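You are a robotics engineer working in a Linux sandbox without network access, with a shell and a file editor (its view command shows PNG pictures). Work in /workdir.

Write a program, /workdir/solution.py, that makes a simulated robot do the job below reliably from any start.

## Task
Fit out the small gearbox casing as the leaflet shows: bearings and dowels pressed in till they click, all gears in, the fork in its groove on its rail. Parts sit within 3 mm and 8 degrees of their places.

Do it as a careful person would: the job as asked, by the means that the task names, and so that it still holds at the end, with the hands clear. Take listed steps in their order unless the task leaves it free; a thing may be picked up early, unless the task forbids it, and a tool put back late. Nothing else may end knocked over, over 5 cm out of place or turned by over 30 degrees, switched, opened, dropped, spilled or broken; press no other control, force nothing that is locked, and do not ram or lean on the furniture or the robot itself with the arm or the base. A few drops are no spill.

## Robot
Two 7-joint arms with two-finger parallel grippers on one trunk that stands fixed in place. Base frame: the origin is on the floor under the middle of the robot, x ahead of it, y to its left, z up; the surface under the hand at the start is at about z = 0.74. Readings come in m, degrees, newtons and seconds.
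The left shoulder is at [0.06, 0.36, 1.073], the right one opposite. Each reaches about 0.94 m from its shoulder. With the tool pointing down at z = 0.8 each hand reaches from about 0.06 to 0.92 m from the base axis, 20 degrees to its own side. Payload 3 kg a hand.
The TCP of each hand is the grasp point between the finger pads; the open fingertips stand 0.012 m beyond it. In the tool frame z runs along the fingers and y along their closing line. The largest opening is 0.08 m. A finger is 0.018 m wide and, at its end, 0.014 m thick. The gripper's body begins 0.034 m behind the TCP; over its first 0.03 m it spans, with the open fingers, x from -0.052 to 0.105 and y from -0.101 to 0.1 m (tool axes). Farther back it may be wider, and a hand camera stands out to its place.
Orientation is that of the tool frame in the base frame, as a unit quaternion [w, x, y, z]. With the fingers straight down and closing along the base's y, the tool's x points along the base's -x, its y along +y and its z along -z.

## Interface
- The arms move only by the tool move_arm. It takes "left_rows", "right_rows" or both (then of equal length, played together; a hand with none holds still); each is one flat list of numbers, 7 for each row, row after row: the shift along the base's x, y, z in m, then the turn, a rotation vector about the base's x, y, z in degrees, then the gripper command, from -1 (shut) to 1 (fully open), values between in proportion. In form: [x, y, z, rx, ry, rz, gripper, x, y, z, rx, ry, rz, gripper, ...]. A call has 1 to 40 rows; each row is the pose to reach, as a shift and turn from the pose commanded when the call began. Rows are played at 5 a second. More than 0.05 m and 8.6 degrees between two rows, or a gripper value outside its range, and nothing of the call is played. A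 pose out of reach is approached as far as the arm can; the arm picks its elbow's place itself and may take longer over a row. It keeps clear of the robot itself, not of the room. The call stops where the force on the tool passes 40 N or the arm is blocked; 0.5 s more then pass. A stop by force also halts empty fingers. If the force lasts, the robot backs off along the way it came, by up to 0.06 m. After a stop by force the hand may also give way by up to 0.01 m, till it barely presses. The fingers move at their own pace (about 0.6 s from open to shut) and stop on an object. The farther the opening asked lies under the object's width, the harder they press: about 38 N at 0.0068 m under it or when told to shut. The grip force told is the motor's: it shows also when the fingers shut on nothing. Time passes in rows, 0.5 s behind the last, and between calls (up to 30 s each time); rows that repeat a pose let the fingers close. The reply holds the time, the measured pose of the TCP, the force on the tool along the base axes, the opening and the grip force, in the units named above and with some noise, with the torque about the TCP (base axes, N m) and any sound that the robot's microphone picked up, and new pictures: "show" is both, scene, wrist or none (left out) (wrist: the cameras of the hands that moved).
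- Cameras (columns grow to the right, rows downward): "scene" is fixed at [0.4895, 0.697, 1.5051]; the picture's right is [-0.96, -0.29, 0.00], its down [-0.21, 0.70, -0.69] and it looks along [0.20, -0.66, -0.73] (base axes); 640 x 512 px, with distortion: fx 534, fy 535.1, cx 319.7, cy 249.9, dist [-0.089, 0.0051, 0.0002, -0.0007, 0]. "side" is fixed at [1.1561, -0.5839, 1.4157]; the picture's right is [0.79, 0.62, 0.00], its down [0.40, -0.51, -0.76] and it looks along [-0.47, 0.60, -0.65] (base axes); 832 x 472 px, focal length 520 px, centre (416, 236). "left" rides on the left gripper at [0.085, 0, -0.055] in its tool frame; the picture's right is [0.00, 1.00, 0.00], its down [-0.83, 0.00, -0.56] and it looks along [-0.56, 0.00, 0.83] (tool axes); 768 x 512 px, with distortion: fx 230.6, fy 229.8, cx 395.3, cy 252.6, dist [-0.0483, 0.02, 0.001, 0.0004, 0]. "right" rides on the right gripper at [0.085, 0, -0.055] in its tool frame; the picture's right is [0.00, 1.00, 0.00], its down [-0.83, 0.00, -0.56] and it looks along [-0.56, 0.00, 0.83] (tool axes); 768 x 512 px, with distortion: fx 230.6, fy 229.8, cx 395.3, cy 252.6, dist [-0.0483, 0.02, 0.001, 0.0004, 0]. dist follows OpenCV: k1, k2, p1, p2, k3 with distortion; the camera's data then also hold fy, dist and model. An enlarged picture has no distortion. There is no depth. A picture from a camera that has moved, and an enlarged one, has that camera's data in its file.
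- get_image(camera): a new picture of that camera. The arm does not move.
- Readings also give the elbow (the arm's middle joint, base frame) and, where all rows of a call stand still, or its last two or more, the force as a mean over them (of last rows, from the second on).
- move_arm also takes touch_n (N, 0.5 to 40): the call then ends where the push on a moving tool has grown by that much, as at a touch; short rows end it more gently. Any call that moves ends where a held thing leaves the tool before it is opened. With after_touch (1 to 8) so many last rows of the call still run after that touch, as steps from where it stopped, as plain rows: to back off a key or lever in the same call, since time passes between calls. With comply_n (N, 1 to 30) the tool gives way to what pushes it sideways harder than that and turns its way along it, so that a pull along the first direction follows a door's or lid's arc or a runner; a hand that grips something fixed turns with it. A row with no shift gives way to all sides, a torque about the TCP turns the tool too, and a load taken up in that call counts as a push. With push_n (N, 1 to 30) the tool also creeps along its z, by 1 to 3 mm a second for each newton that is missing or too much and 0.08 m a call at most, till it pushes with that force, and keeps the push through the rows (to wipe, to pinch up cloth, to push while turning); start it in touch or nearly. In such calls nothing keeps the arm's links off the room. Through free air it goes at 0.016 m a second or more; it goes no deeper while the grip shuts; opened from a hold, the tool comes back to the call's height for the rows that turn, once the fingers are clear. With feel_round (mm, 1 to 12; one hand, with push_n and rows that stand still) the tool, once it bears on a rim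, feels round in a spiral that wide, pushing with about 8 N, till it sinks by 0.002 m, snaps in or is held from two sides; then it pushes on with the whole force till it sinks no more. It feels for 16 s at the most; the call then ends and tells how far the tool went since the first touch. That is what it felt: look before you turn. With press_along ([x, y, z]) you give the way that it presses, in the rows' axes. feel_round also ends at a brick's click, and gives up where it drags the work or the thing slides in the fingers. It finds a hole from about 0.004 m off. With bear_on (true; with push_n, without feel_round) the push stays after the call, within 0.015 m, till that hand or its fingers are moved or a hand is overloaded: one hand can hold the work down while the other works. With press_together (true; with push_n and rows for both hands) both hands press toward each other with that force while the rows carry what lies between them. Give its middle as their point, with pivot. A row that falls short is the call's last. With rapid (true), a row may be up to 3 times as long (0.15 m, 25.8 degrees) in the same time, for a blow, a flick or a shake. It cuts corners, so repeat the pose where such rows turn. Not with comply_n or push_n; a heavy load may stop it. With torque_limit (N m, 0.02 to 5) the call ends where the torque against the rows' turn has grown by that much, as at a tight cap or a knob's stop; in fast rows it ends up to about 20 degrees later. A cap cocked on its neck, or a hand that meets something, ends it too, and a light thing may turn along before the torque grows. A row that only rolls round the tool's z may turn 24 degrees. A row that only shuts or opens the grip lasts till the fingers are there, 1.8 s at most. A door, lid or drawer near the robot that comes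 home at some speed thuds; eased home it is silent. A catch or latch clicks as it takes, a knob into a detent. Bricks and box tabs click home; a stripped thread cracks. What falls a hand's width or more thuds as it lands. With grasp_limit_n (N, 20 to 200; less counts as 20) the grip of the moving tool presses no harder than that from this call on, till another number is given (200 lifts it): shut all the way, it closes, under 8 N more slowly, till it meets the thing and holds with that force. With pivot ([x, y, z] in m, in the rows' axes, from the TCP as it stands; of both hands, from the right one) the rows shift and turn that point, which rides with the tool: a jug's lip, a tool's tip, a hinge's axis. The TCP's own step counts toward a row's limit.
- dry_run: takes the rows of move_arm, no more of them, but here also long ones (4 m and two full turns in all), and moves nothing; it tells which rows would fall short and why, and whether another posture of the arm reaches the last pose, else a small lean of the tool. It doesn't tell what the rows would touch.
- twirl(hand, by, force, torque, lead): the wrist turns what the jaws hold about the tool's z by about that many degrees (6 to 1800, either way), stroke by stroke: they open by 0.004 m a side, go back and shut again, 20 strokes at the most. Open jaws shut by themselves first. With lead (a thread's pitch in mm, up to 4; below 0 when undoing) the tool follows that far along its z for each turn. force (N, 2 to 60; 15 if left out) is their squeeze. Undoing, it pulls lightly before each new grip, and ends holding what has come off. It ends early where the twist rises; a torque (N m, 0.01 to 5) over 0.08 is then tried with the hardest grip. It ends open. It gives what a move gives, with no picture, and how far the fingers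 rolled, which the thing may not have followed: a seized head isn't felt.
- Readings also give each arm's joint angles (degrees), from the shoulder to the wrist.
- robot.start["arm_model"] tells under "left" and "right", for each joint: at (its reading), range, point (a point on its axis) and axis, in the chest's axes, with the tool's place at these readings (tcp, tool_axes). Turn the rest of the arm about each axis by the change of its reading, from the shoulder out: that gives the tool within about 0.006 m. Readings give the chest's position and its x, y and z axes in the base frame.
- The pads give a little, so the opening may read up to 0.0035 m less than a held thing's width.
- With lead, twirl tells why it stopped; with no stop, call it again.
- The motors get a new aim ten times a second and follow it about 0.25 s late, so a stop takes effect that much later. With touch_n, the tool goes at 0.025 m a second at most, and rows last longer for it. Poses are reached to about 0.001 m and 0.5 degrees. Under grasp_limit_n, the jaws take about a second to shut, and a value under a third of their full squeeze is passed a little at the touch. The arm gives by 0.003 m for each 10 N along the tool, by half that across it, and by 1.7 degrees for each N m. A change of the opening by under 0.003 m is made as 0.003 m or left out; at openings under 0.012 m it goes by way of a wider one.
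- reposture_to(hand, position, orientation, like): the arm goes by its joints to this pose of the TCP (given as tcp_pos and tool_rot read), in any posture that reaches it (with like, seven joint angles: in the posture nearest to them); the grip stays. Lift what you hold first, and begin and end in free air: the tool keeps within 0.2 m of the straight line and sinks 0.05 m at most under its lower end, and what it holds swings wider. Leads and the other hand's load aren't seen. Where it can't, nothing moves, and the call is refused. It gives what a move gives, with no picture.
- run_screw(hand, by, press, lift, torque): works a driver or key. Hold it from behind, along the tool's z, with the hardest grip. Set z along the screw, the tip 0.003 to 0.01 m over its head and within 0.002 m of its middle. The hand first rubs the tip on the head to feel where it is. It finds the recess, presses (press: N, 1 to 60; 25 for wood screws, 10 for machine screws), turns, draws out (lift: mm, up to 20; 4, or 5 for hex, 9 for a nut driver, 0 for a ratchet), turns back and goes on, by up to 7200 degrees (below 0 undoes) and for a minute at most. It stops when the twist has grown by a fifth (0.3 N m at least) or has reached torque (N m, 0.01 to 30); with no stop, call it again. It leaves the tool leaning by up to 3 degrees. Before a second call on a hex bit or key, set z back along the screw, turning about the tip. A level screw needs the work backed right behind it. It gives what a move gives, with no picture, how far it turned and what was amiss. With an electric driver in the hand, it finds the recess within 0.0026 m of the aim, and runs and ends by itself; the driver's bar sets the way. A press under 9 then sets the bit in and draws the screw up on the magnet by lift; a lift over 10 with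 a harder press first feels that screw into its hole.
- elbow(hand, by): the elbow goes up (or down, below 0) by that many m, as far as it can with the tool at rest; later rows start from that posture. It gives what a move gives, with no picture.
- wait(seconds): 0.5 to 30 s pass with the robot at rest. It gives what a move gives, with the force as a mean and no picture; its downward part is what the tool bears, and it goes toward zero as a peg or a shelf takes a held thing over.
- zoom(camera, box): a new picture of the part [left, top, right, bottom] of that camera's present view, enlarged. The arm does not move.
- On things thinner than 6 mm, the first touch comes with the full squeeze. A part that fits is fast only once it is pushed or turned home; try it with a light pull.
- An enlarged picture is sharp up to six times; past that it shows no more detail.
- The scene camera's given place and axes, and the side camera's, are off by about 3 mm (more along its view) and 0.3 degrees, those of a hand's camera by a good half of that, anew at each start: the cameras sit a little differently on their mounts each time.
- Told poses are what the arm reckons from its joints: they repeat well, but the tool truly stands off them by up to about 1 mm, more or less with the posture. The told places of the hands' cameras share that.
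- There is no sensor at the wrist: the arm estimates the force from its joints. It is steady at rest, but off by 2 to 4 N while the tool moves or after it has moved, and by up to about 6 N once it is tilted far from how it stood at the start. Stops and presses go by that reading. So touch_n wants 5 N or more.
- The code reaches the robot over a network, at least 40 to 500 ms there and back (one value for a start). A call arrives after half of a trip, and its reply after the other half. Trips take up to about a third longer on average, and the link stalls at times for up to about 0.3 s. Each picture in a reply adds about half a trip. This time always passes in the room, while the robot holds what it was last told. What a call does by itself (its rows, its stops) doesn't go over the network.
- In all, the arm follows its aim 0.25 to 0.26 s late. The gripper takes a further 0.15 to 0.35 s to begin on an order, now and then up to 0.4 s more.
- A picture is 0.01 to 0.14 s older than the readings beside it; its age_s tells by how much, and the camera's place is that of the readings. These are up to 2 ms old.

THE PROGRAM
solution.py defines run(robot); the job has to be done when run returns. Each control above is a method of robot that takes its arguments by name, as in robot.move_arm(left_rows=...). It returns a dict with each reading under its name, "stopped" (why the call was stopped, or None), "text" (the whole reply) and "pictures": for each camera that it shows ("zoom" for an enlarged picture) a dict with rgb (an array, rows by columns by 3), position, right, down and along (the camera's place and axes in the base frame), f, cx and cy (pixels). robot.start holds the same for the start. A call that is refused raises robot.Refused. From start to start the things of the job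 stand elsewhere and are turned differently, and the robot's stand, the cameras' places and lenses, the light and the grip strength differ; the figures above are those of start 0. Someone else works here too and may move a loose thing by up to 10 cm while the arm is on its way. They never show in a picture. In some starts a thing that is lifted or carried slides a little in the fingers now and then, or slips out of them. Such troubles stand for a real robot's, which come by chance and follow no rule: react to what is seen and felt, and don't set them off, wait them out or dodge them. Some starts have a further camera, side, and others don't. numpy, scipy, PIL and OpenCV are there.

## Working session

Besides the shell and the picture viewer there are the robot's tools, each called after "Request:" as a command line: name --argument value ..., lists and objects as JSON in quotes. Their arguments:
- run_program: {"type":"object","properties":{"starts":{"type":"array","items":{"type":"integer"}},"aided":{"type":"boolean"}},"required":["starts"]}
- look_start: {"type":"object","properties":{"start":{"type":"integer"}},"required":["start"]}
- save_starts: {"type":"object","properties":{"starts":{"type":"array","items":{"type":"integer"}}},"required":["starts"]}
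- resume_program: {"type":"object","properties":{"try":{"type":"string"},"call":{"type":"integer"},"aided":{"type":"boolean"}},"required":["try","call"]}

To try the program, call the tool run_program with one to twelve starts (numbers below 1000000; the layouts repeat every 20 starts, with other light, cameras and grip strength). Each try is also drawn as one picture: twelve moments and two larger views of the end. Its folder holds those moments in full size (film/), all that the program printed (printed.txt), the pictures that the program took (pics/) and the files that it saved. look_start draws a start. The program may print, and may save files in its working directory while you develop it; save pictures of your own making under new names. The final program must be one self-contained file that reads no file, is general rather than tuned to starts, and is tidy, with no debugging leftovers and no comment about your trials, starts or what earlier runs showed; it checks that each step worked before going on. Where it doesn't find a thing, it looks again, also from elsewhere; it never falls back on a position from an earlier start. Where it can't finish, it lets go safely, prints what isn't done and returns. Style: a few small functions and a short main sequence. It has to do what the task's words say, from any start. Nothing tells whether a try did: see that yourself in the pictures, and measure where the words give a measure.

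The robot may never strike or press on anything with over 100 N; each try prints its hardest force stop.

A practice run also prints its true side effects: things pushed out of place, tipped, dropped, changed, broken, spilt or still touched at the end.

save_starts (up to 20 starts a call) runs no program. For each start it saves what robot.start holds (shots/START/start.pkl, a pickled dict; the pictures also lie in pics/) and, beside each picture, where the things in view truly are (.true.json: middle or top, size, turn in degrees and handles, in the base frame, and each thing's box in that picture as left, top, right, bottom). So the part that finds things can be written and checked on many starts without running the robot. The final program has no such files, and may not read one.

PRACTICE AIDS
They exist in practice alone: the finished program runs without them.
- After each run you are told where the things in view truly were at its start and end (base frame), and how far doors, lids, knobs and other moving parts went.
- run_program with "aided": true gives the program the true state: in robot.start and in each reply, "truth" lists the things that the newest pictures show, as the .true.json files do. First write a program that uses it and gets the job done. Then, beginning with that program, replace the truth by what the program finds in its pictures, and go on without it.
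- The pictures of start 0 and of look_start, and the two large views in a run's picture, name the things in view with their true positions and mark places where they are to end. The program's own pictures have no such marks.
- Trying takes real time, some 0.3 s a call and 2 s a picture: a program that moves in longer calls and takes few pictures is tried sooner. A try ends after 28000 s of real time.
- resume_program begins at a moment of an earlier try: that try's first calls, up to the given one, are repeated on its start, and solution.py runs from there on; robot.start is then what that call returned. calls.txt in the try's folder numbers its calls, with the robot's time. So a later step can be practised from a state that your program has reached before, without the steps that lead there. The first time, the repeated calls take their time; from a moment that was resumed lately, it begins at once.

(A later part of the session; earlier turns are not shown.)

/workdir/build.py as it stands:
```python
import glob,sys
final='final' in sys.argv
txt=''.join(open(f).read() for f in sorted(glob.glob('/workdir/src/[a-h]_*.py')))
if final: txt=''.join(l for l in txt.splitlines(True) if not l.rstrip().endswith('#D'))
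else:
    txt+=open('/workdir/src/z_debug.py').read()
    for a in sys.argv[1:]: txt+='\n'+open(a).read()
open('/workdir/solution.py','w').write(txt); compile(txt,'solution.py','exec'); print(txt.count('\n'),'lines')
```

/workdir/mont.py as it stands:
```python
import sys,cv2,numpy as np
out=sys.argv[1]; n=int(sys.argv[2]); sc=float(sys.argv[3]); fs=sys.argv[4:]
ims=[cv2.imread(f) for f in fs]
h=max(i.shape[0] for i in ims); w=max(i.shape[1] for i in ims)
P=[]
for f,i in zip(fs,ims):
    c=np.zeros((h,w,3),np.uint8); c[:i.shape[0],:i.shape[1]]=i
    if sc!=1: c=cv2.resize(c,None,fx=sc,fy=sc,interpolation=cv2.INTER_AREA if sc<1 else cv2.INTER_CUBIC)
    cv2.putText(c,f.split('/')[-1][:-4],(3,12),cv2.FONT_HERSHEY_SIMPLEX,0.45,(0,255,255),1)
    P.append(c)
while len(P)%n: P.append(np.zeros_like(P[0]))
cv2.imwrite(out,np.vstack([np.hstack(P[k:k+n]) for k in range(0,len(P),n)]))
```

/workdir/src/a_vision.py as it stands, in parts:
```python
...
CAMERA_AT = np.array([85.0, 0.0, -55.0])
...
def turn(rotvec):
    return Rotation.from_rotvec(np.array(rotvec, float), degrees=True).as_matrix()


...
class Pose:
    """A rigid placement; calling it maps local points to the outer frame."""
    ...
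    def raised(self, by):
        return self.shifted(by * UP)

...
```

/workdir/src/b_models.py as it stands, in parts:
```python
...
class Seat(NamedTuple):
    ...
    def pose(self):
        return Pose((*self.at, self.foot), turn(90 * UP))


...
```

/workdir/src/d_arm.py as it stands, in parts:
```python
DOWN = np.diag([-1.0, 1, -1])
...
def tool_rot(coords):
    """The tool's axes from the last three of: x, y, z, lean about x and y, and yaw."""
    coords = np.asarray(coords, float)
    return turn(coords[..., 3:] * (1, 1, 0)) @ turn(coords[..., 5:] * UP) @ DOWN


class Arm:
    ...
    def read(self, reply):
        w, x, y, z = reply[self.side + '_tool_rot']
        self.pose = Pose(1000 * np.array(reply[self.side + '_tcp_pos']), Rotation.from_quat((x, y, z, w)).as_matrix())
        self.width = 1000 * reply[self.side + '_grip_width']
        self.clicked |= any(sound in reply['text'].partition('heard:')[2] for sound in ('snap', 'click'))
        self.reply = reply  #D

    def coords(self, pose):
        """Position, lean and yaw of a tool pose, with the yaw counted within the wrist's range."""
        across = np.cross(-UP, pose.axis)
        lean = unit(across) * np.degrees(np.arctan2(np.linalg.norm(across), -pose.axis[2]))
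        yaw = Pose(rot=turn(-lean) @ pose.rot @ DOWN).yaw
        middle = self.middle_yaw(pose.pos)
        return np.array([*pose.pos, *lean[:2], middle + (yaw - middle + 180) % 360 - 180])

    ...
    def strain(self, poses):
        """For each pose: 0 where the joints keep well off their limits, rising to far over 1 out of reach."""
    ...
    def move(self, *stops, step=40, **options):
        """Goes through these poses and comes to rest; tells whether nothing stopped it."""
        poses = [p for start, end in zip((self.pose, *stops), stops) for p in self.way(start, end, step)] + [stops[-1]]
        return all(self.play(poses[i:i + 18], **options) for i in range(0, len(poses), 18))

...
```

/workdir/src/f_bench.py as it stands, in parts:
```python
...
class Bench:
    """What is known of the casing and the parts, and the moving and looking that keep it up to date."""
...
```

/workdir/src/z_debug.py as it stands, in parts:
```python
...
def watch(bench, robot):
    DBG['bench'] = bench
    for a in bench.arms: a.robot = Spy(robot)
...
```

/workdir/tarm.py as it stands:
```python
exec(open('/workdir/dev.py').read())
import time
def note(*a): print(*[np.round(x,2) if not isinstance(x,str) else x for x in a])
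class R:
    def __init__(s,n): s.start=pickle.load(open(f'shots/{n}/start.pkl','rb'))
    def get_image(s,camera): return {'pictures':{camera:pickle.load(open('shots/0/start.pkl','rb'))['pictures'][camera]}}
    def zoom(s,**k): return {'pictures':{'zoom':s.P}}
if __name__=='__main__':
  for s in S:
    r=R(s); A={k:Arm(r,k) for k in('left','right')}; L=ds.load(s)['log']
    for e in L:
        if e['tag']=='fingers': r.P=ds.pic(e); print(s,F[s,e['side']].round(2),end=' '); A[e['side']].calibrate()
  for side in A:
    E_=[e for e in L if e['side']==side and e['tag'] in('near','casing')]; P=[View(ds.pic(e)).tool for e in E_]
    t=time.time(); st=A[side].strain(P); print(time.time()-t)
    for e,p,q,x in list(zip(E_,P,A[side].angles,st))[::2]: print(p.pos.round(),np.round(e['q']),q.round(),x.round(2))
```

Request:
run_program --starts '[19,0,14]' --aided true

```text
start 19: the program ran to its end; ended at 646 s after 363 calls; force stops 2, the hardest at 40 N; side effects: gc dowel is still touched; picture: runs/012_start19/film.png
truly, at the start (base frame, m): ring magnet middle [0.412, -0.097, 0.757], turned 46.0 degrees; final drive wheel middle [0.379, 0.263, 0.787], turned 59.0 degrees; two-gear layshaft middle [0.54, 0.125, 0.791], turned -90.0 degrees; reverse gear middle [0.575, -0.22, 0.758], turned -90.0 degrees; grooved drive shaft middle [0.496, 0.285, 0.79], turned -58.0 degrees; bronze selector fork middle [0.456, -0.403, 0.751], turned 35.0 degrees; selector rail middle [0.43, 0.115, 0.797], turned -90.0 degrees; red-sealed bearing middle [0.507, -0.235, 0.758], turned -19.0 degrees; small sealed bearing middle [0.393, -0.192, 0.757], turned -17.0 degrees; small sealed bearing middle [0.443, -0.248, 0.757], turned 52.0 degrees; locating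 dowel middle [0.602, -0.309, 0.757], turned 63.0 degrees; locating dowel middle [0.51, -0.33, 0.757], turned -111.0 degrees; casing parts board middle [0.49, -0.05, 0.756], turned -90.0 degrees; small gearbox casing middle [0.523, -0.049, 0.785], turned -90.0 degrees; gearbox leaflet middle [0.828, -0.108, 0.873], turned -100.0 degrees
truly, at the end (base frame, m): ring magnet middle [0.483, -0.067, 0.773], turned 46.0 degrees; final drive wheel middle [0.525, 0.007, 0.797], turned 59.0 degrees; two-gear layshaft middle [0.525, -0.045, 0.799], turned -90.0 degrees; reverse gear middle [0.559, -0.091, 0.807], turned 14.0 degrees; grooved drive shaft middle [0.525, -0.091, 0.812], turned -57.0 degrees; bronze selector fork middle [0.525, -0.113, 0.826], turned -89.0 degrees; selector rail middle [0.525, -0.133, 0.817], turned -90.0 degrees; red-sealed bearing middle [0.525, 0.007, 0.774], turned 39.0 degrees; small sealed bearing middle [0.525, -0.045, 0.775], turned -76.0 degrees; small sealed bearing middle [0.525, -0.091, 0.775], turned 7.0 degrees; locating dowel middle [0.367, -0.46, 1.015], turned -89.0 degrees; locating dowel middle [0.51, -0.33, 0.757], turned -111.0 degrees
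the hand did not get where it was to go
fitted 10 clock 645.7 cpu 61 calls 361

start 0: the program ran to its end; ended at 227 s after 77 calls; force stops 0; side effects: none; picture: runs/012_start0/film.png
truly, at the start (base frame, m): ring magnet middle [0.613, -0.002, 0.757], turned -132.0 degrees; final drive wheel middle [0.685, 0.373, 0.772], turned 78.0 degrees; two-gear layshaft middle [0.74, 0.175, 0.791], turned -90.0 degrees; reverse gear middle [0.775, -0.17, 0.758], turned -90.0 degrees; grooved drive shaft middle [0.75, 0.265, 0.804], turned -90.0 degrees; bronze selector fork middle [0.717, -0.356, 0.751], turned 147.0 degrees; selector rail middle [0.63, 0.165, 0.797], turned -90.0 degrees; red-sealed bearing middle [0.599, -0.138, 0.758], turned -170.0 degrees; small sealed bearing middle [0.597, -0.081, 0.757], turned 162.0 degrees; small sealed bearing middle [0.655, -0.19, 0.757], turned -90.0 degrees; locating dowel middle [0.777, -0.377, 0.745], turned -57.0 degrees; locating dowel middle [0.63, -0.348, 0.745], turned -17.0 degrees; casing parts board middle [0.69, 0.0, 0.756], turned -90.0 degrees; small gearbox casing middle [0.723, 0.001, 0.785], turned -90.0 degrees
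truly, at the end (base frame, m): ring magnet middle [0.613, -0.002, 0.757], turned -132.0 degrees; final drive wheel middle [0.685, 0.373, 0.772], turned 78.0 degrees; two-gear layshaft middle [0.74, 0.175, 0.791], turned -90.0 degrees; reverse gear middle [0.775, -0.17, 0.758], turned -90.0 degrees; grooved drive shaft middle [0.75, 0.265, 0.804], turned -90.0 degrees; bronze selector fork middle [0.717, -0.356, 0.751], turned 147.0 degrees; selector rail middle [0.63, 0.165, 0.797], turned -90.0 degrees; red-sealed bearing middle [0.599, -0.138, 0.758], turned -170.0 degrees; small sealed bearing middle [0.597, -0.081, 0.757], turned 162.0 degrees; small sealed bearing middle [0.655, -0.19, 0.757], turned -90.0 degrees; locating dowel middle [0.777, -0.377, 0.745], turned -57.0 degrees; locating dowel middle [0.63, -0.348, 0.745], turned -17.0 degrees
no red bearing was found
fitted 0 clock 226.4 cpu 71 calls 75

start 14: the program ran to its end; ended at 545 s after 347 calls; force stops 0; side effects: none; picture: runs/012_start14/film.png
truly, at the start (base frame, m): ring magnet middle [0.502, -0.011, 0.757], turned 127.0 degrees; final drive wheel middle [0.558, 0.306, 0.775], turned 27.0 degrees; two-gear layshaft middle [0.64, 0.125, 0.791], turned -90.0 degrees; reverse gear middle [0.696, -0.21, 0.758], turned 115.0 degrees; grooved drive shaft middle [0.721, 0.462, 0.757], turned 120.0 degrees; bronze selector fork middle [0.548, -0.407, 0.751], turned 50.0 degrees; selector rail middle [0.53, 0.115, 0.797], turned -90.0 degrees; red-sealed bearing middle [0.61, -0.22, 0.758], turned -90.0 degrees; small sealed bearing middle [0.5, -0.24, 0.757], turned -90.0 degrees; small sealed bearing middle [0.554, -0.215, 0.757], turned 105.0 degrees;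 locating dowel middle [0.702, -0.431, 0.745], turned -74.0 degrees; locating dowel middle [0.625, -0.341, 0.757], turned 145.0 degrees; casing parts board middle [0.59, -0.05, 0.756], turned -90.0 degrees; small gearbox casing middle [0.623, -0.049, 0.785], turned -90.0 degrees; gearbox leaflet middle [0.933, -0.063, 0.873], turned -90.0 degrees
truly, at the end (base frame, m): ring magnet middle [0.583, -0.067, 0.773], turned 127.0 degrees; final drive wheel middle [0.625, 0.007, 0.797], turned 27.0 degrees; two-gear layshaft middle [0.625, -0.044, 0.799], turned -90.0 degrees; reverse gear middle [0.659, -0.09, 0.807], turned -141.0 degrees; grooved drive shaft middle [0.625, -0.091, 0.812], turned -122.0 degrees; bronze selector fork middle [0.625, -0.113, 0.826], turned -88.0 degrees; selector rail middle [0.625, -0.133, 0.817], turned -91.0 degrees; red-sealed bearing middle [0.625, 0.007, 0.774], turned -46.0 degrees; small sealed bearing middle [0.625, -0.045, 0.775], turned -31.0 degrees; small sealed bearing middle [0.625, -0.091, 0.775], turned 149.0 degrees; locating dowel middle [0.702, -0.431, 0.745], turned -74.0 degrees; locating dowel middle [0.625, -0.341, 0.757], turned 145.0 degrees
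the dowel is no longer where it was seen
fitted 10 clock 544.7 cpu 59 calls 345
```

```bash
cd /workdir
wc -l src/*; grep -v " pic " runs/012_start19/log.txt | cut -c1-230 | head -120
```

```text
  247 src/a_vision.py
  176 src/b_models.py
  136 src/c_detect.py
  154 src/d_arm.py
  131 src/e_plan.py
  166 src/f_bench.py
  159 src/g_work.py
   17 src/h_main.py
   67 src/z_debug.py
 1253 total
    0 calib left (-2.76 -0.86 1.01) (0.83 0.86)
    0 calib right (0.42 -0.88 -1.14) (0.80 0.79)
    6 casing (523.9 -44.2 739.3) 0.23 0.67
   12 refit (0.25 0.05 0.40) 0.21 0.12 0.62
   18 seen red bearing 1.01 (-16.3 -191.1 22.3) t0; small bearing 0.96 (-80.6 -203.9 20.9) t2; dowel 0.94 (78.4 -266.0 15.6) t95; dowel 0.86 (-14.1 -286.8 16.4) t96
   22 seen red bearing 0.97 (-17.2 -191.8 22.5) t1; selector fork 1.01 (-67.2 -357.9 16.9) t18; small bearing 0.94 (-130.9 -147.4 19.7) t7; small bearing 0.93 (-81.1 -204.2 19.1) t6; reverse gear 0.92 (51.6 -177.4 23.7) t1; ring m
   28 seen red bearing 1.01 (-17.8 -191.7 22.8) t0; small bearing 1.02 (-131.6 -147.9 20.8) t1; small bearing 0.99 (-82.0 -204.2 20.9) t1; reverse gear 1.00 (50.6 -177.3 24.1) t1; ring magnet 0.97 (-112.4 -52.7 20.8) t2
   33 seen layshaft 0.89 (18.8 168.4 63.5) t1; ring magnet 1.04 (-112.9 -53.4 21.6) t2; selector rail 0.99 (-92.4 159.6 99.1) t1
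   43 seen drive shaft 1.08 (-26.5 328.5 73.9) t1; final drive wheel 0.93 (-143.5 307.5 47.7) t1; layshaft 0.87 (18.0 167.4 63.2) t1; selector rail 0.95 (-93.4 158.0 99.6) t0
   57 seen drive shaft 1.08 (-27.0 329.4 74.0) t0; layshaft 0.87 (-138.3 334.0 83.6) t22
   57 ===== red bearing
   70 seen small bearing 1.00 (-81.0 -203.9 21.1) t1; dowel 1.09 (78.2 -266.4 16.0) t90; dowel 0.67 (-14.7 -285.6 17.3) t90
   74 seen red bearing 0.97 (-17.0 -191.5 23.3) t1; small bearing 1.01 (-130.8 -147.1 20.8) t1; reverse gear 1.02 (52.5 -176.6 23.1) t1; selector fork 0.96 (-67.0 -357.7 17.0) t17; small bearing 0.91 (-81.0 -203.8 20.5) t1; dowel 
   78 seen selector rail 1.42 (-72.0 -196.8 100.8) t1; small bearing 0.99 (-81.1 -204.0 21.9) t1; red bearing 0.91 (-16.9 -191.6 22.4) t1; dowel 1.11 (78.3 -266.9 15.7) t90
   78 plan 1.6 r pick(y15 t1) place(y75 t0) -> red bearing contact 5.0
   82 close red bearing 1.16 (0.24 0.07 1.35) 0.07
   82    part est (507.7 -235.9 758.8) tilt 0.00 low 1.83 est-true (0.74 -0.89 0.76) true tilt 0.00
   82 plan 1.6 r pick(y15 t0) place(y75 t0) -> red bearing contact 4.5
   91    mv r 6 touch_n at (507.9 -235.6 770.6) err (0.16 0.29 0.34) 0.46 F (-0.70 -1.40 1.50) w 46.10 
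   97 hold 0.89 shift (-0.53 -0.40 -0.45) rot (0.01 -0.07 0.86) w 38.90
   97    hand est (523.6 7.5 826.3) tilt 0.42 low 61.23 est-true (0.60 -0.46 0.30) true tilt 1.00
   97 refit (1.78 -1.43 0.36) -0.23 0.03 0.61
  105    mv r 9 touch_n at (525.0 6.9 804.9) err (-0.58 -0.12 0.43) 0.21 F (1.00 0.00 0.70) w 38.90 
  105 hold 1.04 shift (0.27 -0.17 -0.42) rot (0.07 0.23 -0.31) w 38.90
  105    hand est (525.4 6.3 792.3) tilt 0.22 low 26.93 est-true (1.44 -0.67 0.29) true tilt 0.00
  105 refit (0.25 0.23 0.02) -0.23 0.03 0.59
  110    over est (525.4 7.0 785.8) tilt 0.22 low 20.41
  112    mv r 6 touch_n at (525.6 6.8 791.9) err (0.02 -0.22 3.04) 0.38 F (-4.60 -3.40 6.7) w 38.90 
  117    mv r 5 push_n,feel_round,press_along at (525.4 6.4 790.0) err (-0.20 -0.40 -1.90) 1.14 F (0.00 -1.00 1.80) w 38.90 the right tool went since the first touch: [0.0, -0.0003, -0.002] | stopped in row 5 (right hand): it sank
  117 depth (-0.18 -0.62 3.28) 2.15
  120 check red bearing 1.23 (0.17 -0.15 1.39) 0.19
  120    check est (526.2 6.6 775.5) tilt 0.20 low 10.12 est-true (1.24 -0.41 0.49) true tilt 0.00
  131    mv r 5 touch_n at (526.3 5.9 794.1) err (0.28 -0.60 0.50) 0.00 F (-1.00 -0.60 1.00) w 0.00 
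  132    mv r 12 push_n at (526.9 6.2 792.8) err (0.60 0.30 -1.30) 0.30 F (-0.90 -2.80 3.00) w 10.10 heard: snap | stopped in row 4 (right hand): the force on the tool passed its limit at 40 N (the readings are from after the stop
  132 press (0.88 -0.30 0.70) True
  134 ===== middle bearing
  139 seen small bearing 1.08 (-131.6 -147.7 20.9) t1; small bearing 1.04 (-80.9 -203.9 20.1) t1; ring magnet 1.04 (-112.2 -52.0 20.7) t1
  139 plan 1.8 l pick(y-0 t1) place(y-60 t0) -> middle bearing contact 3.5
  150 close small bearing 1.14 (-0.92 1.25 0.33) 0.13
  150    part est (392.7 -191.3 757.2) tilt 0.00 low 0.82 est-true (-0.34 0.71 0.22) true tilt 0.00
  150 plan 1.4 l pick(y-0 t0) place(y-60 t0) -> middle bearing contact 3.5
  159    mv l 7 touch_n at (393.1 -191.9 769.2) err (0.44 -0.61 0.48) 0.28 F (0.40 -1.10 -0.30) w 37.80 
  164 hold 0.72 shift (-0.02 -0.51 -0.07) rot (-0.05 0.08 -0.12) w 30.10
  164    hand est (525.5 -44.6 826.1) tilt 0.22 low 61.68 est-true (-0.51 0.35 0.15) true tilt 0.00
  164 refit (-1.58 1.25 0.13) 0.18 0.03 0.59
  172    mv l 9 touch_n at (524.7 -44.2 803.4) err (-0.19 0.13 0.02) 0.28 F (0.00 -0.90 -2.60) w 30.10 
  172 hold 1.09 shift (0.13 0.05 0.38) rot (-0.02 -0.06 0.03) w 30.10
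  172    hand est (524.2 -44.1 791.8) tilt 0.00 low 27.24 est-true (-0.83 -0.14 0.83) true tilt 0.00
  172 refit (-0.00 -0.35 -0.11) 0.16 0.05 0.53
  177    over est (524.3 -44.1 784.0) tilt 0.00 low 19.55
  179    mv l 5 touch_n at (524.6 -45.0 789.3) err (-0.20 -0.42 0.41) 0.25 F (1.30 0.00 -1.80) w 30.10 
  179 depth (-0.20 -0.42 2.61) 2.19
  182 check middle bearing 1.27 (0.07 0.09 1.14) 0.43
  182    check est (524.3 -44.6 776.3) tilt 0.54 low 11.72 est-true (-0.69 0.39 0.26) true tilt 0.00
  192    mv l 5 touch_n at (523.6 -44.8 793.4) err (-0.62 -0.26 -0.22) 0.34 F (1.20 -0.80 -1.00) w 0.00 
  195    mv l 12 push_n at (524.2 -44.9 792.1) err (0.60 -0.10 -1.30) 0.30 F (-8.7 8.5 29.7) w 0.00 heard: snap
  195 press (-0.02 -0.36 -0.02) True
  196    mv l 2  at (523.2 -44.7 808.1) err (-1.02 -0.16 -14.0) 0.47 F (0.70 -0.30 -1.50) w 0.00 
  196 ===== third bearing
  203 seen small bearing 0.97 (-80.8 -203.8 19.9) t1; dowel 0.68 (-14.0 -285.5 16.2) t88
  203 plan 2.0 r pick(y-0 t9) place(y-45 t10) -> third bearing contact 4.0
  206 close small bearing 1.15 (0.07 -0.36 1.22) 0.14
  206    part est (443.7 -248.8 757.5) tilt 0.00 low 1.09 est-true (0.70 -0.81 0.51) true tilt 0.00
  206 plan 2.0 r pick(y-0 t10) place(y-45 t10) -> third bearing contact 4.0
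  215    mv r 7 touch_n at (443.3 -248.7 768.4) err (-0.40 0.11 -0.61) 0.16 F (-0.90 -0.70 2.50) w 38.20 
  220 hold 1.06 shift (0.46 -0.03 -0.25) rot (-0.03 0.09 -0.07) w 30.40
  220    hand est (524.7 -90.6 825.8) tilt 0.17 low 61.29 est-true (0.72 -0.61 0.76) true tilt 0.00
  220 refit (1.29 -0.84 -0.21) -0.14 0.05 0.56
  228    mv r 9 touch_n at (524.5 -90.5 802.6) err (-0.55 0.34 0.35) 0.14 F (0.30 0.50 0.40) w 30.40 
  228 hold 1.16 shift (0.09 -0.14 -0.05) rot (-0.04 -0.18 -0.12) w 30.40
  228    hand est (525.1 -91.3 791.4) tilt 0.19 low 27.13 est-true (1.09 -0.30 0.41) true tilt 0.00
  228 refit (0.19 -0.19 0.22) -0.27 0.06 0.54
  233    over est (526.2 -91.9 785.0) tilt 0.38 low 20.49
  235    mv r 4 touch_n at (525.0 -91.2 790.9) err (-0.29 -0.33 0.67) 0.23 F (0.40 0.80 1.90) w 30.20 
  235 depth (-0.29 -0.33 4.58) 3.91
  238 check third bearing 1.25 (0.33 -0.09 1.13) 0.00
  238    check est (526.0 -92.0 776.3) tilt 0.00 low 11.81 est-true (0.99 -0.98 0.26) true tilt 0.00
  248    mv r 5 touch_n at (525.3 -92.5 793.9) err (-0.53 -0.83 0.27) 0.41 F (1.90 -1.10 1.40) w 0.00 
  252    mv r 12 push_n at (525.5 -91.9 792.7) err (0.20 0.60 -1.20) 0.16 F (-9.9 -7.5 29.7) w 0.00 heard: snap
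  252 press (-0.33 -0.23 0.57) True
  253    mv r 2  at (526.1 -92.2 808.8) err (0.27 -0.53 -13.3) 0.11 F (-1.00 -0.70 -0.30) w 0.00 
  253 ===== ring magnet
  258 seen ring magnet 0.88 (-113.6 -52.5 22.6) t4
  258 plan 1.2 r pick(y1 t6) place(y-0 t10) -> ring magnet contact 6.5
  261 close ring magnet 0.94 (0.57 0.03 -0.19) 0.42
  261    part est (412.7 -97.5 757.7) tilt 0.00 low 1.38 est-true (0.68 -0.47 0.71) true tilt 0.00
  261 plan 1.1 r pick(y0 t0) place(y-0 t0) -> ring magnet contact 6.5
  270    mv r 6 touch_n at (412.9 -97.3 767.1) err (0.22 0.17 -0.11) 0.27 F (-1.30 -0.10 1.70) w 27.70 
  274 hold 0.79 shift (0.04 -0.19 0.14) rot (-0.01 -0.31 -0.07) w 20.50
  274    hand est (482.9 -67.5 830.8) tilt 0.64 low 66.40 est-true (0.87 -0.53 0.85) true tilt 0.00
  274 refit (-0.10 -0.13 0.16) -0.22 0.11 0.51
  282    mv r 9 touch_n at (483.1 -67.1 804.4) err (-0.01 0.26 -0.33) 0.56 F (0.90 0.10 2.40) w 20.50 
  282 hold 1.06 shift (-0.23 -0.09 -0.26) rot (0.01 -0.25 0.14) w 20.50
  282    hand est (482.6 -67.4 794.9) tilt 0.16 low 30.38 est-true (0.61 -0.37 0.90) true tilt 1.00
  282 refit (0.01 0.03 -0.05) -0.18 0.09 0.51
  286    over est (483.1 -67.8 788.8) tilt 0.36 low 24.30
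  289    mv r 9 touch_n at (483.8 -66.7 783.0) err (0.42 0.53 -0.24) 0.31 F (-1.00 -0.90 2.80) w 20.50 
  289 depth (0.42 0.53 0.26) 0.50
  292 check ring magnet 0.96 (0.24 0.20 0.44) 0.41
  292    check est (483.1 -67.3 773.7) tilt 0.41 low 9.17 est-true (0.11 -0.33 0.68) true tilt 0.00
  292 ===== final drive wheel
  299 seen final drive wheel 1.03 (-146.5 307.8 47.5) t0
  299 plan 0.4 r pick(y-0 t0) place(y-0 t0) -> final drive wheel contact 15.5
  305 close final drive wheel 0.88 (0.05 -0.18 0.34) 0.62
  305    part est (379.7 262.5 787.1) tilt 0.00 low -0.66 est-true (0.66 -0.49 0.07) true tilt 0.00
  305 plan 0.3 r pick(y-0 t0) place(y-0 t0) -> final drive wheel contact 15.5
  314    mv r 7 touch_n at (379.4 262.5 817.2) err (-0.26 -0.01 -0.37) 0.26 F (1.00 -2.00 0.60) w 23.90 
  320 hold 0.57 shift (0.10 -0.25 0.42) rot (-0.08 0.12 -0.20) w 17.30
  320    hand est (525.8 5.7 860.4) tilt 0.32 low 64.62 est-true (0.83 -0.30 0.40) true tilt 0.00
  320 refit (-0.27 0.17 -0.20) -0.18 0.04 0.48
  327    mv r 9 touch_n at (525.4 6.5 854.9) err (-0.04 -0.26 -0.54) 0.32 F (0.40 -0.50 -5.6) w 17.30 
  327 hold 0.77 shift (0.35 -0.13 -0.29) rot (0.00 0.31 -0.21) w 17.30
  327    hand est (526.1 5.9 824.7) tilt 0.41 low 29.14 est-true (1.05 -1.06 -0.29) true tilt 0.00
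  327 refit (0.22 -0.15 -0.04) -0.19 0.03 0.48
  332    over est (526.6 6.4 817.7) tilt 0.16 low 22.20
  336    mv r 12 touch_n at (525.0 7.1 828.0) err (-0.26 0.20 0.32) 0.27 F (1.80 -2.80 -6.8) w 17.30 
  336 depth (-0.26 0.20 0.82) 0.50
  339 check final drive wheel 0.98 (-0.23 0.47 -1.32) 0.47
  339    check est (525.8 6.7 795.7) tilt 0.47 low 0.09 est-true (0.79 -0.25 -1.32) true tilt 0.00
  339 ===== layshaft
```

```bash
cd /workdir; head -30 runs/012_start0/log.txt | cut -c1-250
```

```text
    0 calib left (1.10 0.84 0.10) (0.45 0.61)
    0 calib right (0.63 1.33 0.48) (0.75 0.79)
    6 casing (693.9 23.7 738.8) 135.03 0.21
   16 casing (687.4 32.0 735.7) 129.32 0.21
   25 casing (703.4 18.7 741.9) 154.52 0.21
   34 casing (723.3 4.95 738.8) 0.06 0.51
   44 refit (2.65 1.00 1.48) -0.16 0.23 0.61
   44       pic d001_casing call 19
   53 seen small bearing 0.90 (-71.7 -195.6 19.8) t2; dowel 1.02 (51.1 -382.9 3.40) t92; dowel 0.92 (-96.3 -354.6 4.17) t89; selector fork 0.76 (-11.6 -360.7 14.7) t18
   53       pic d002_seen call 22
   57 seen red bearing 1.02 (-127.8 -144.6 21.3) t6; small bearing 1.03 (-71.5 -196.7 19.2) t4; small bearing 0.99 (-130.0 -87.6 20.4) t1; selector fork 0.82 (-11.7 -361.7 15.3) t18; dowel 0.96 (50.9 -383.2 4.01) t89; dowel 0.95 (-96.2 -355.1 3.98) t
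   57       pic d003_seen call 24
   62 seen small bearing 1.09 (-129.8 -87.7 19.5) t5; red bearing 1.03 (-127.5 -144.6 22.3) t0; small bearing 0.90 (-71.4 -196.2 20.4) t2; ring magnet 0.79 (-115.3 -9.1 26.8) t25; reverse gear 0.70 (48.5 -175.6 24.0) t2
   62       pic d004_seen call 26
   73 seen drive shaft 0.86 (26.6 261.3 86.6) t1; layshaft 0.92 (16.6 169.5 63.6) t1; ring magnet 0.96 (-112.6 -7.3 21.2) t3; selector rail 0.81 (-94.8 159.9 99.5) t1; dowel 0.69 (96.7 78.5 5.0) t92
   73       pic d005_seen call 29
   78 seen final drive wheel 1.00 (-40.9 369.0 32.7) t38; drive shaft 0.91 (25.7 259.4 86.4) t1; layshaft 0.91 (15.1 169.8 64.1) t2; selector rail 0.88 (-95.5 159.3 99.7) t0
   78       pic d006_seen call 31
   83 seen final drive wheel 1.00 (-41.7 369.0 33.0) t38
   83       pic d007_seen call 33
   83 ===== red bearing
   92 seen small bearing 1.07 (-127.2 -86.5 21.1) t1; small bearing 0.98 (-69.0 -195.7 20.7) t1; ring magnet 1.11 (-110.7 -6.3 21.0) t1
   92       pic d008_seen call 35
  102 seen red bearing 1.00 (-127.9 -144.7 22.7) t0; small bearing 0.97 (-71.7 -196.6 20.6) t1; selector fork 0.81 (-11.6 -361.4 15.3) t18; dowel 0.83 (-96.1 -354.7 3.95) t91; dowel 0.83 (50.5 -382.9 4.24) t91; reverse gear 0.72 (49.1 -176.3 23.1) t1
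  102       pic d009_seen call 38
  112 seen small bearing 1.07 (-127.5 -86.5 21.3) t1; small bearing 0.97 (-69.1 -195.8 20.5) t1; ring magnet 0.71 (-114.1 -12.3 24.9) t34
  112       pic d010_seen call 41
  122 seen small bearing 1.02 (-129.8 -87.6 20.6) t5; red bearing 0.96 (-127.5 -144.7 21.4) t2; small bearing 0.98 (-71.5 -196.5 20.2) t0; ring magnet 0.93 (-114.4 -7.7 19.8) t2; reverse gear 0.74 (48.1 -176.1 24.3) t2; dowel 0.70 (-48.2 -102.6 17.8)
  122       pic d011_seen call 44
  133 seen small bearing 1.06 (-127.6 -86.4 21.1) t1; small bearing 0.94 (-69.3 -195.7 20.4) t1; ring magnet 1.13 (-111.0 -6.3 21.0) t1
```

```bash
cd /workdir; python mont.py m1.png 2 1 runs/012_start0/d008_seen.jpg runs/012_start19/d008_seen.jpg runs/012_start19/d010_seen.jpg runs/012_start19/d007_seen.jpg; grep -v " pic " runs/012_start19/log.txt | cut -c1-260 | tail -32;  grep -v " pic " runs/012_start14/log.txt | cut -c1-260 | tail -62
```

```text
  534    mv r 15 touch_n at (526.0 -134.1 838.0) err (0.04 0.04 0.11) 0.50 F (0.80 -0.90 -0.40) w 20.30 
  541 check selector fork 0.90 (0.59 0.12 -0.18) 1.49
  541    check est (525.8 -113.2 825.4) tilt 1.48 low 52.59 est-true (0.84 -0.18 -0.62) true tilt 2.00
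  541 ===== selector rail
  548 seen selector rail 0.80 (-95.4 159.7 100.0) t1
  548 plan 0.4 r pick(y0 t1) place(y-0 t0) -> selector rail contact 14.0
  551 close selector rail 0.81 (0.36 0.12 1.12) 0.25
  551    part est (430.7 114.7 797.7) tilt 0.00 low -19.21 est-true (0.73 -0.28 0.69) true tilt 0.00
  551 plan 0.3 r pick(y0 t0) place(y-0 t0) -> selector rail contact 14.5
  560    mv r 7 touch_n at (430.9 114.6 838.5) err (0.17 -0.12 -0.19) 0.33 F (0.50 0.90 0.60) w 15.50 
  565 hold 0.85 shift (0.14 -0.45 -0.12) rot (-0.23 -0.21 -0.53) w 9.00
  565    hand est (526.1 -134.4 929.7) tilt 0.47 low 125.74 est-true (0.12 -0.36 0.68) true tilt 0.00
  565 refit (-0.43 -0.11 -0.15) -0.25 0.03 0.42
  573    mv r 9 touch_n at (525.2 -133.7 935.9) err (-0.18 -0.39 0.12) 0.05 F (1.20 -0.80 0.90) w 9.00 
  573 hold 0.95 shift (0.10 0.04 0.15) rot (0.28 0.19 -0.18) w 9.00
  573    hand est (525.2 -134.1 895.0) tilt 0.14 low 91.23 est-true (0.22 -1.05 1.03) true tilt 0.00
  573 refit (0.26 -0.06 0.14) -0.25 0.05 0.43
  578    over est (526.1 -133.7 887.0) tilt 0.32 low 83.12
  582    mv r 18 touch_n at (525.1 -132.8 892.8) err (-0.66 0.08 0.69) 0.31 F (0.10 -0.20 1.50) w 9.00 
  586    mv r 14 touch_n at (526.2 -132.4 866.4) err (0.68 0.31 0.14) 0.51 F (1.50 -2.00 1.20) w 9.00 
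  586 depth (0.68 0.31 0.64) 0.50
  589 check selector rail 0.77 (0.68 1.42 0.30) 0.00
  589    check est (525.8 -133.5 825.2) tilt 0.76 low 21.24 est-true (0.84 -0.54 8.2) true tilt 1.00
  589 ===== far dowel
  601 seen 
  612 seen dowel 0.89 (77.7 -263.9 16.9) t93
  612 plan 5.0 r pick(y150 t7) place(y-75 t80) -> near boss contact 12.5
  620 close dowel 1.24 (0.88 -0.23 0.82) 90.46
  620    part est (602.8 -309.8 757.1) tilt 90.00 low 0.35 est-true (0.83 -0.79 0.14) true tilt 90.00
  620 plan 4.8 r pick(y152 t5) place(y-75 t85) -> near boss contact 12.0
  630    mv r 7 touch_n at (610.1 -313.0 765.5) err (0.22 0.46 0.17) 0.41 F (1.00 -1.30 2.20) w 16.00 
  638    mv r 6  at (472.3 -156.9 866.7) err (0.55 0.59 23.3) 0.41 F (-1.00 5.2 4.80) w 8.50 stopped in row 6 (right hand): the force on the tool passed its limit at 40 N (the readings are from after the stop); the commanded pose is now the me
  379 plan 2.2 l pick(y29 t17) place(y-195 t65) -> drive shaft contact 16.0
  383 close drive shaft 0.83 (0.47 -2.47 -0.30) 82.61
  383    part est (720.8 462.6 757.4) tilt 84.57 low -0.01 est-true (-0.24 0.62 0.36) true tilt 86.00
  383 plan 2.1 l pick(y31 t20) place(y-195 t65) -> drive shaft contact 16.0
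  392    mv l 7 touch_n at (684.7 441.2 760.7) err (0.33 0.16 -0.69) 0.20 F (-0.70 -1.40 1.80) w 21.10 
  404 hold 0.88 shift (-0.66 -0.13 0.14) rot (-0.05 -0.24 0.50) w 13.90
  404    hand est (625.8 -90.8 875.0) tilt 0.16 low 65.00 est-true (0.80 0.19 -0.02) true tilt 1.00
  404 refit (1.09 1.68 0.73) 0.08 0.02 0.59
  411    mv l 9 touch_n at (625.1 -89.8 882.4) err (-0.34 0.06 -0.32) 0.54 F (1.30 -1.00 2.60) w 13.90 
  411 hold 0.85 shift (0.08 -0.17 -0.14) rot (-0.03 -0.57 -0.08) w 13.90
  411    hand est (624.8 -89.2 840.2) tilt 0.68 low 29.49 est-true (-0.16 -0.22 -0.75) true tilt 1.00
  411 refit (-0.33 0.18 0.12) 0.09 0.02 0.57
  415    over est (625.6 -88.5 833.8) tilt 0.36 low 23.00
  418    mv l 12 touch_n at (624.8 -90.9 855.0) err (-0.27 -0.91 0.02) 0.20 F (2.50 -2.30 1.50) w 13.90 
  418 depth (-0.27 -0.91 0.52) 0.50
  421 check drive shaft 1.41 (0.07 -0.48 -0.85) 0.00
  421    check est (625.2 -89.9 811.5) tilt 0.09 low 0.63 est-true (0.16 1.10 -0.53) true tilt 0.00
  421 ===== selector fork
  434 seen selector fork 0.92 (-76.4 -362.4 15.5) t16; dowel 0.88 (0.32 -298.3 14.2) t92
  434 plan 1.0 r pick(y64 t7) place(y-75 t10) -> selector fork contact 15.0
  438 close selector fork 0.83 (-0.49 -0.08 1.23) 17.68
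  438    part est (546.7 -408.6 750.1) tilt 17.47 low -0.62 est-true (-1.31 -1.63 -0.95) true tilt 18.00
  438 plan 0.9 r pick(y64 t5) place(y-75 t20) -> selector fork contact 15.5
  446    mv r 6 touch_n at (557.1 -396.4 766.1) err (-0.02 -0.01 0.51) 0.53 F (1.30 2.10 1.30) w 26.80 
  454 hold 0.51 shift (0.22 -0.21 0.60) rot (0.08 0.07 0.71) w 20.30
  454    hand est (624.5 -139.5 879.5) tilt 0.11 low 106.03 est-true (0.51 -0.51 -0.50) true tilt 0.00
  454 refit (-0.99 -1.64 -0.84) -0.38 0.05 0.35
  461    mv r 9 touch_n at (624.9 -161.2 852.4) err (0.33 -0.01 -0.15) 0.29 F (-0.70 -1.30 -0.30) w 20.30 
  461 hold 0.53 shift (0.17 0.02 0.01) rot (0.03 -0.09 1.66) w 20.30
  461    hand est (624.3 -141.5 842.3) tilt 0.11 low 69.64 est-true (0.30 -0.47 0.28) true tilt 0.00
  461 refit (0.12 -0.32 -0.00) -0.30 0.26 0.47
  472    mv r 15 touch_n at (624.3 -133.5 837.0) err (-0.25 -0.13 0.06) 0.52 F (-0.80 0.60 -0.50) w 20.30 
  478 check selector fork 0.89 (0.26 0.33 0.00) 1.66
  478    check est (624.0 -113.5 825.1) tilt 1.59 low 52.74 est-true (-0.97 -0.48 -0.86) true tilt 2.00
  478 ===== selector rail
  484 seen 
  488 seen dowel 0.69 (0.24 -297.1 17.3) t95
  491 seen dowel 0.81 (-1.17 -296.7 17.5) t95; dowel 0.76 (-46.0 -101.8 16.9) t90
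  493 seen selector rail 1.02 (-95.3 159.6 100.0) t2
  496 seen selector rail 0.72 (-95.8 158.5 99.6) t1
  496 plan 0.4 r pick(y0 t1) place(y-0 t0) -> selector rail contact 14.0
  498 close selector rail 0.82 (-0.09 -0.05 1.55) 0.20
  498    part est (529.4 113.5 797.0) tilt 0.00 low -19.52 est-true (-0.65 -1.46 -0.04) true tilt 0.00
  498 plan 0.4 r pick(y0 t0) place(y-0 t0) -> selector rail contact 14.0
  506    mv r 6 touch_n at (529.0 113.5 838.7) err (-0.35 -0.05 0.74) 0.41 F (0.70 0.70 -0.10) w 15.60 
  511 hold 0.79 shift (-0.17 -0.35 -0.50) rot (-0.18 -0.14 0.31) w 9.10
  511    hand est (624.5 -134.6 929.1) tilt 0.76 low 125.53 est-true (-0.53 -1.59 0.06) true tilt 0.00
  511 refit (-0.61 -0.42 -0.09) -0.40 0.10 0.44
  518    mv r 8 touch_n at (624.0 -133.6 936.3) err (0.03 0.09 -0.53) 0.53 F (0.40 1.90 0.60) w 9.10 
  518 hold 0.84 shift (-0.07 -0.14 0.21) rot (0.19 0.03 0.01) w 9.10
  518    hand est (624.0 -134.3 894.1) tilt 0.32 low 90.67 est-true (-1.04 -1.28 0.07) true tilt 0.00
  518 refit (0.28 -0.12 -0.12) -0.43 0.09 0.42
  522    over est (624.2 -134.2 887.6) tilt 0.13 low 84.25
  526    mv r 18 touch_n at (624.4 -133.2 894.2) err (0.09 0.27 -0.28) 0.29 F (1.50 1.10 -1.60) w 9.10 
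  530    mv r 15 touch_n at (624.4 -133.4 867.3) err (0.08 -0.27 0.30) 0.23 F (0.10 0.00 0.60) w 9.10 
  530 depth (0.08 -0.27 0.80) 0.50
  532 check selector rail 0.75 (0.56 0.92 0.30) 0.12
  532    check est (624.2 -133.9 824.6) tilt 0.48 low 21.24 est-true (-0.78 -0.94 7.6) true tilt 0.00
  532 ===== far dowel
  538 seen dowel 0.74 (81.7 -384.7 9.4) t3; dowel 0.70 (2.91 -295.9 16.8) t89
  538 plan 0.8 r pick(y6 t3) place(y15 t0) -> far dowel contact 14.5
  540 close dowel 0.36 (-1.80 -0.96 -1.94) 5.81
```

View /workdir/m1.png

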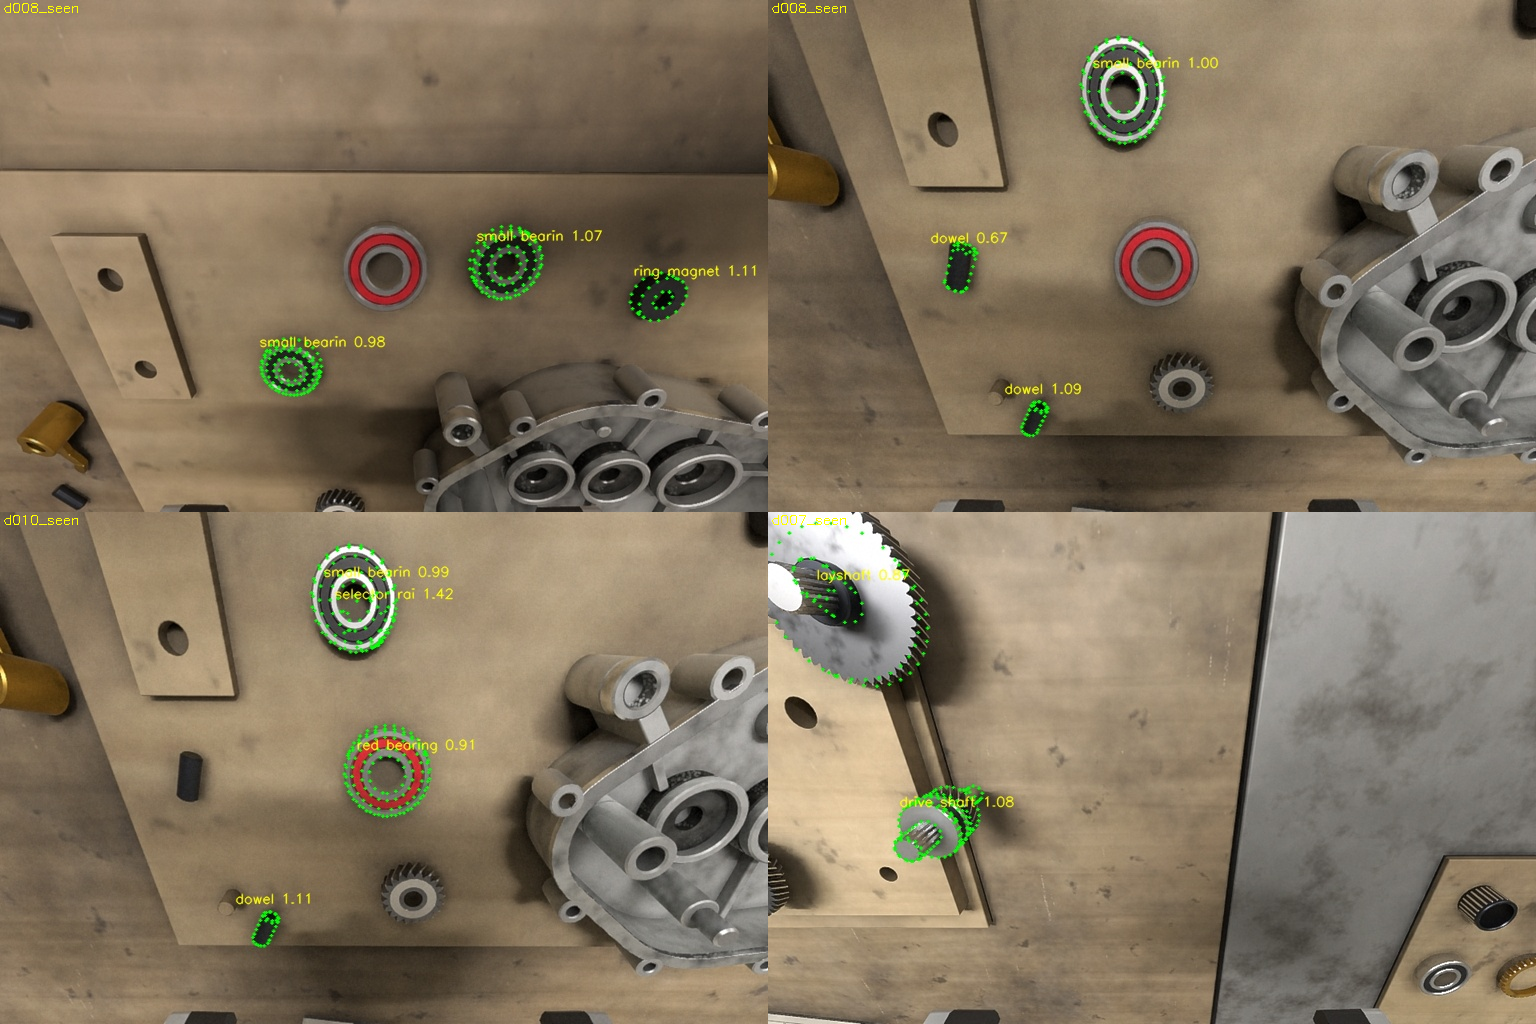

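View /workdir/runs/012_start19/film.png

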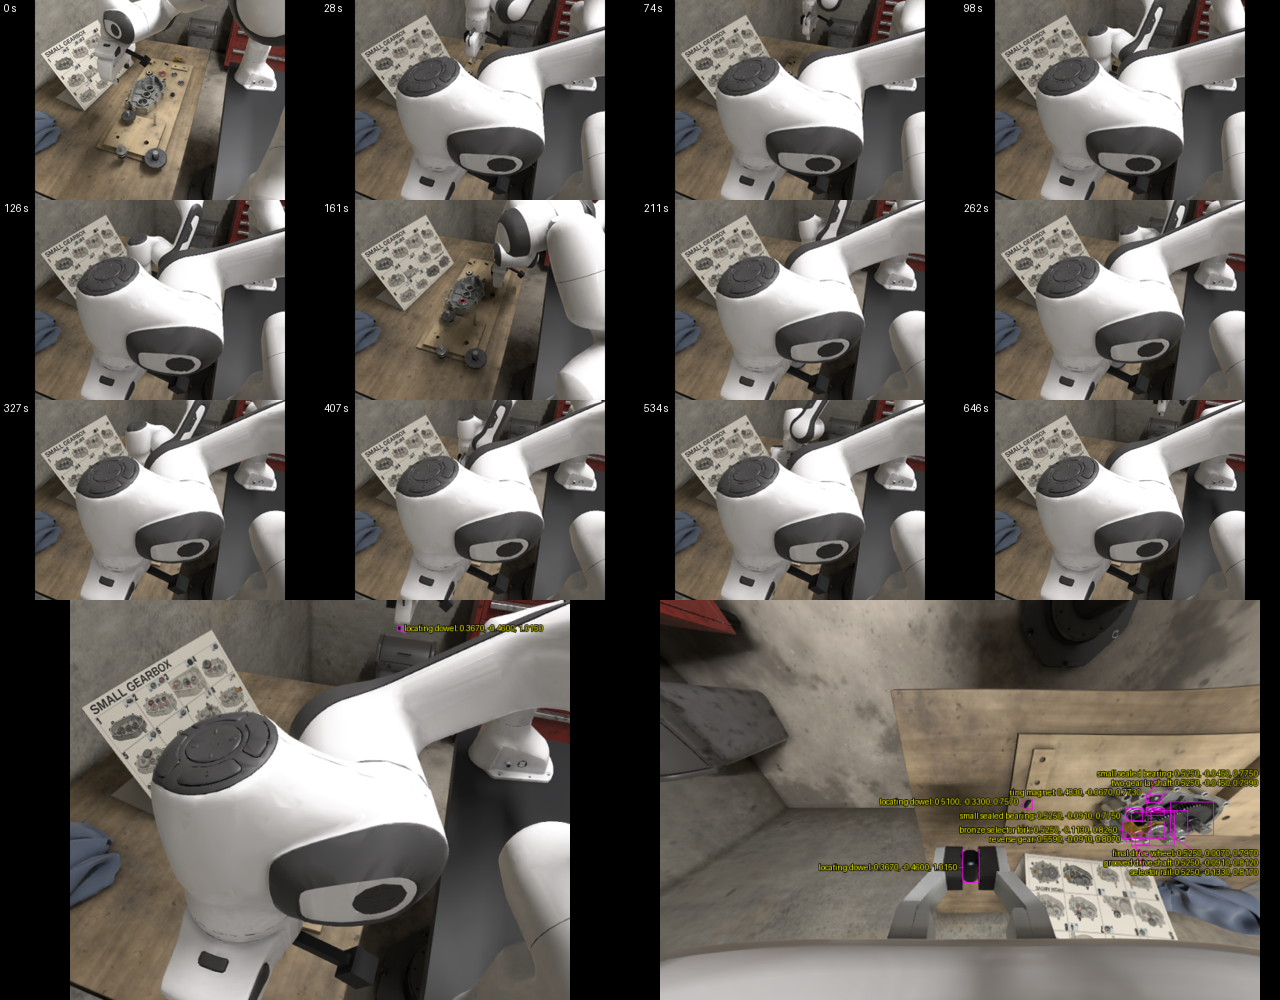

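```bash
cd /workdir; tail -12 runs/012_start19/calls.txt; ls runs/012_start19/film; grep -h "push_n at" runs/012_start14/log.txt | cut -c1-220
```

```text
352 620.5 s zoom
353 623.0 s move_arm
354 624.7 s move_arm
355 626.0 s move_arm
356 627.2 s move_arm
357 629.5 s move_arm
358 631.1 s move_arm
359 635.9 s move_arm
360 637.8 s move_arm
361 639.1 s move_arm
362 643.6 s move_arm
363 645.7 s move_arm
00_0s.png
01_28s.png
02_74s.png
03_98s.png
04_126s.png
05_161s.png
06_211s.png
07_262s.png
08_327s.png
09_407s.png
10_534s.png
11_646s.png
  111    mv r 12 push_n at (624.0 6.2 792.1) err (0.20 0.40 -1.30) 0.16 F (-11.9 -7.4 29.4) w 0.00 heard: snap
  161    mv r 12 push_n at (624.9 -46.1 792.2) err (0.10 0.00 -1.40) 0.16 F (-9.0 -5.6 30.7) w 0.00 heard: snap
  209    mv r 12 push_n at (624.4 -92.2 792.1) err (0.20 0.00 -1.30) 0.36 F (-11.2 -5.6 28.4) w 0.00 heard: snap
```

```bash
cd /workdir; cat > x1.py <<'E'
def run(robot):
    bench=Bench(robot); watch(bench,robot); L,A=bench.arms; A.opening=0
    def say(t): print(t,A.pose.pos.round(1),A.coords(A.pose)[3:].round(1),A.reply['right_ft_force'],A.reply['right_joint angles'],A.reply['right_elbow'],A.reply['stopped'])
    say('start')
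    L.move(Pose((450,80,900),tool_rot([0,0,0,0,0,-90])@turn((0,25,0))))
    def pic():
        robot.get_image(camera='left'); robot.get_image(camera='scene')
    p=A.pose; print(A.strain([p.raised(-k) for k in (0,30,60,90)]),A.angles.round())
    for k in range(8):
        ok=A.move(A.pose.raised(-12),step=4,touch_n=10); say(k)
        if not ok: break
    pic(); A.move(A.pose.raised(50)); A.move(A.rest)
    L.move(Pose((600,200,900),DOWN))
    def raw(rows,**k):
        r=robot.move_arm(left_rows=np.ravel([[*np.array(d)/1000,0,0,0,1] for d in rows]).tolist(),**k); L.read(r); return L.coords(L.pose)
    c0=raw([(0,0,0)]*3); cmd=np.zeros(3); out=[]
    for d,k in [((0,0,0),{})]*3+[((.5,0,0),{})]*3+[((0,0,-10),{})]*2+[((0,0,0),{})]*2+[((0,0,10),{})]*2+[((0,0,-6),dict(touch_n=12))]*2+[((0,-.5,0),{})]*2+[((0,0,0),{})]:
        c=raw([d,d],**k); cmd+=d; print(d,(c-c0-np.r_[cmd,0,0,0]).round(2), (1000*np.array(robot.get_image(camera='left')['pictures']['left']['position'])-L.pose(CAMERA_AT)).round(2))
    for k in range(3):
        L.read(robot.wait(seconds=1)); print('wait',(L.coords(L.pose)-c0-np.r_[cmd,0,0,0]).round(2))
E
python build.py x1.py
```

```text
1274 lines
```

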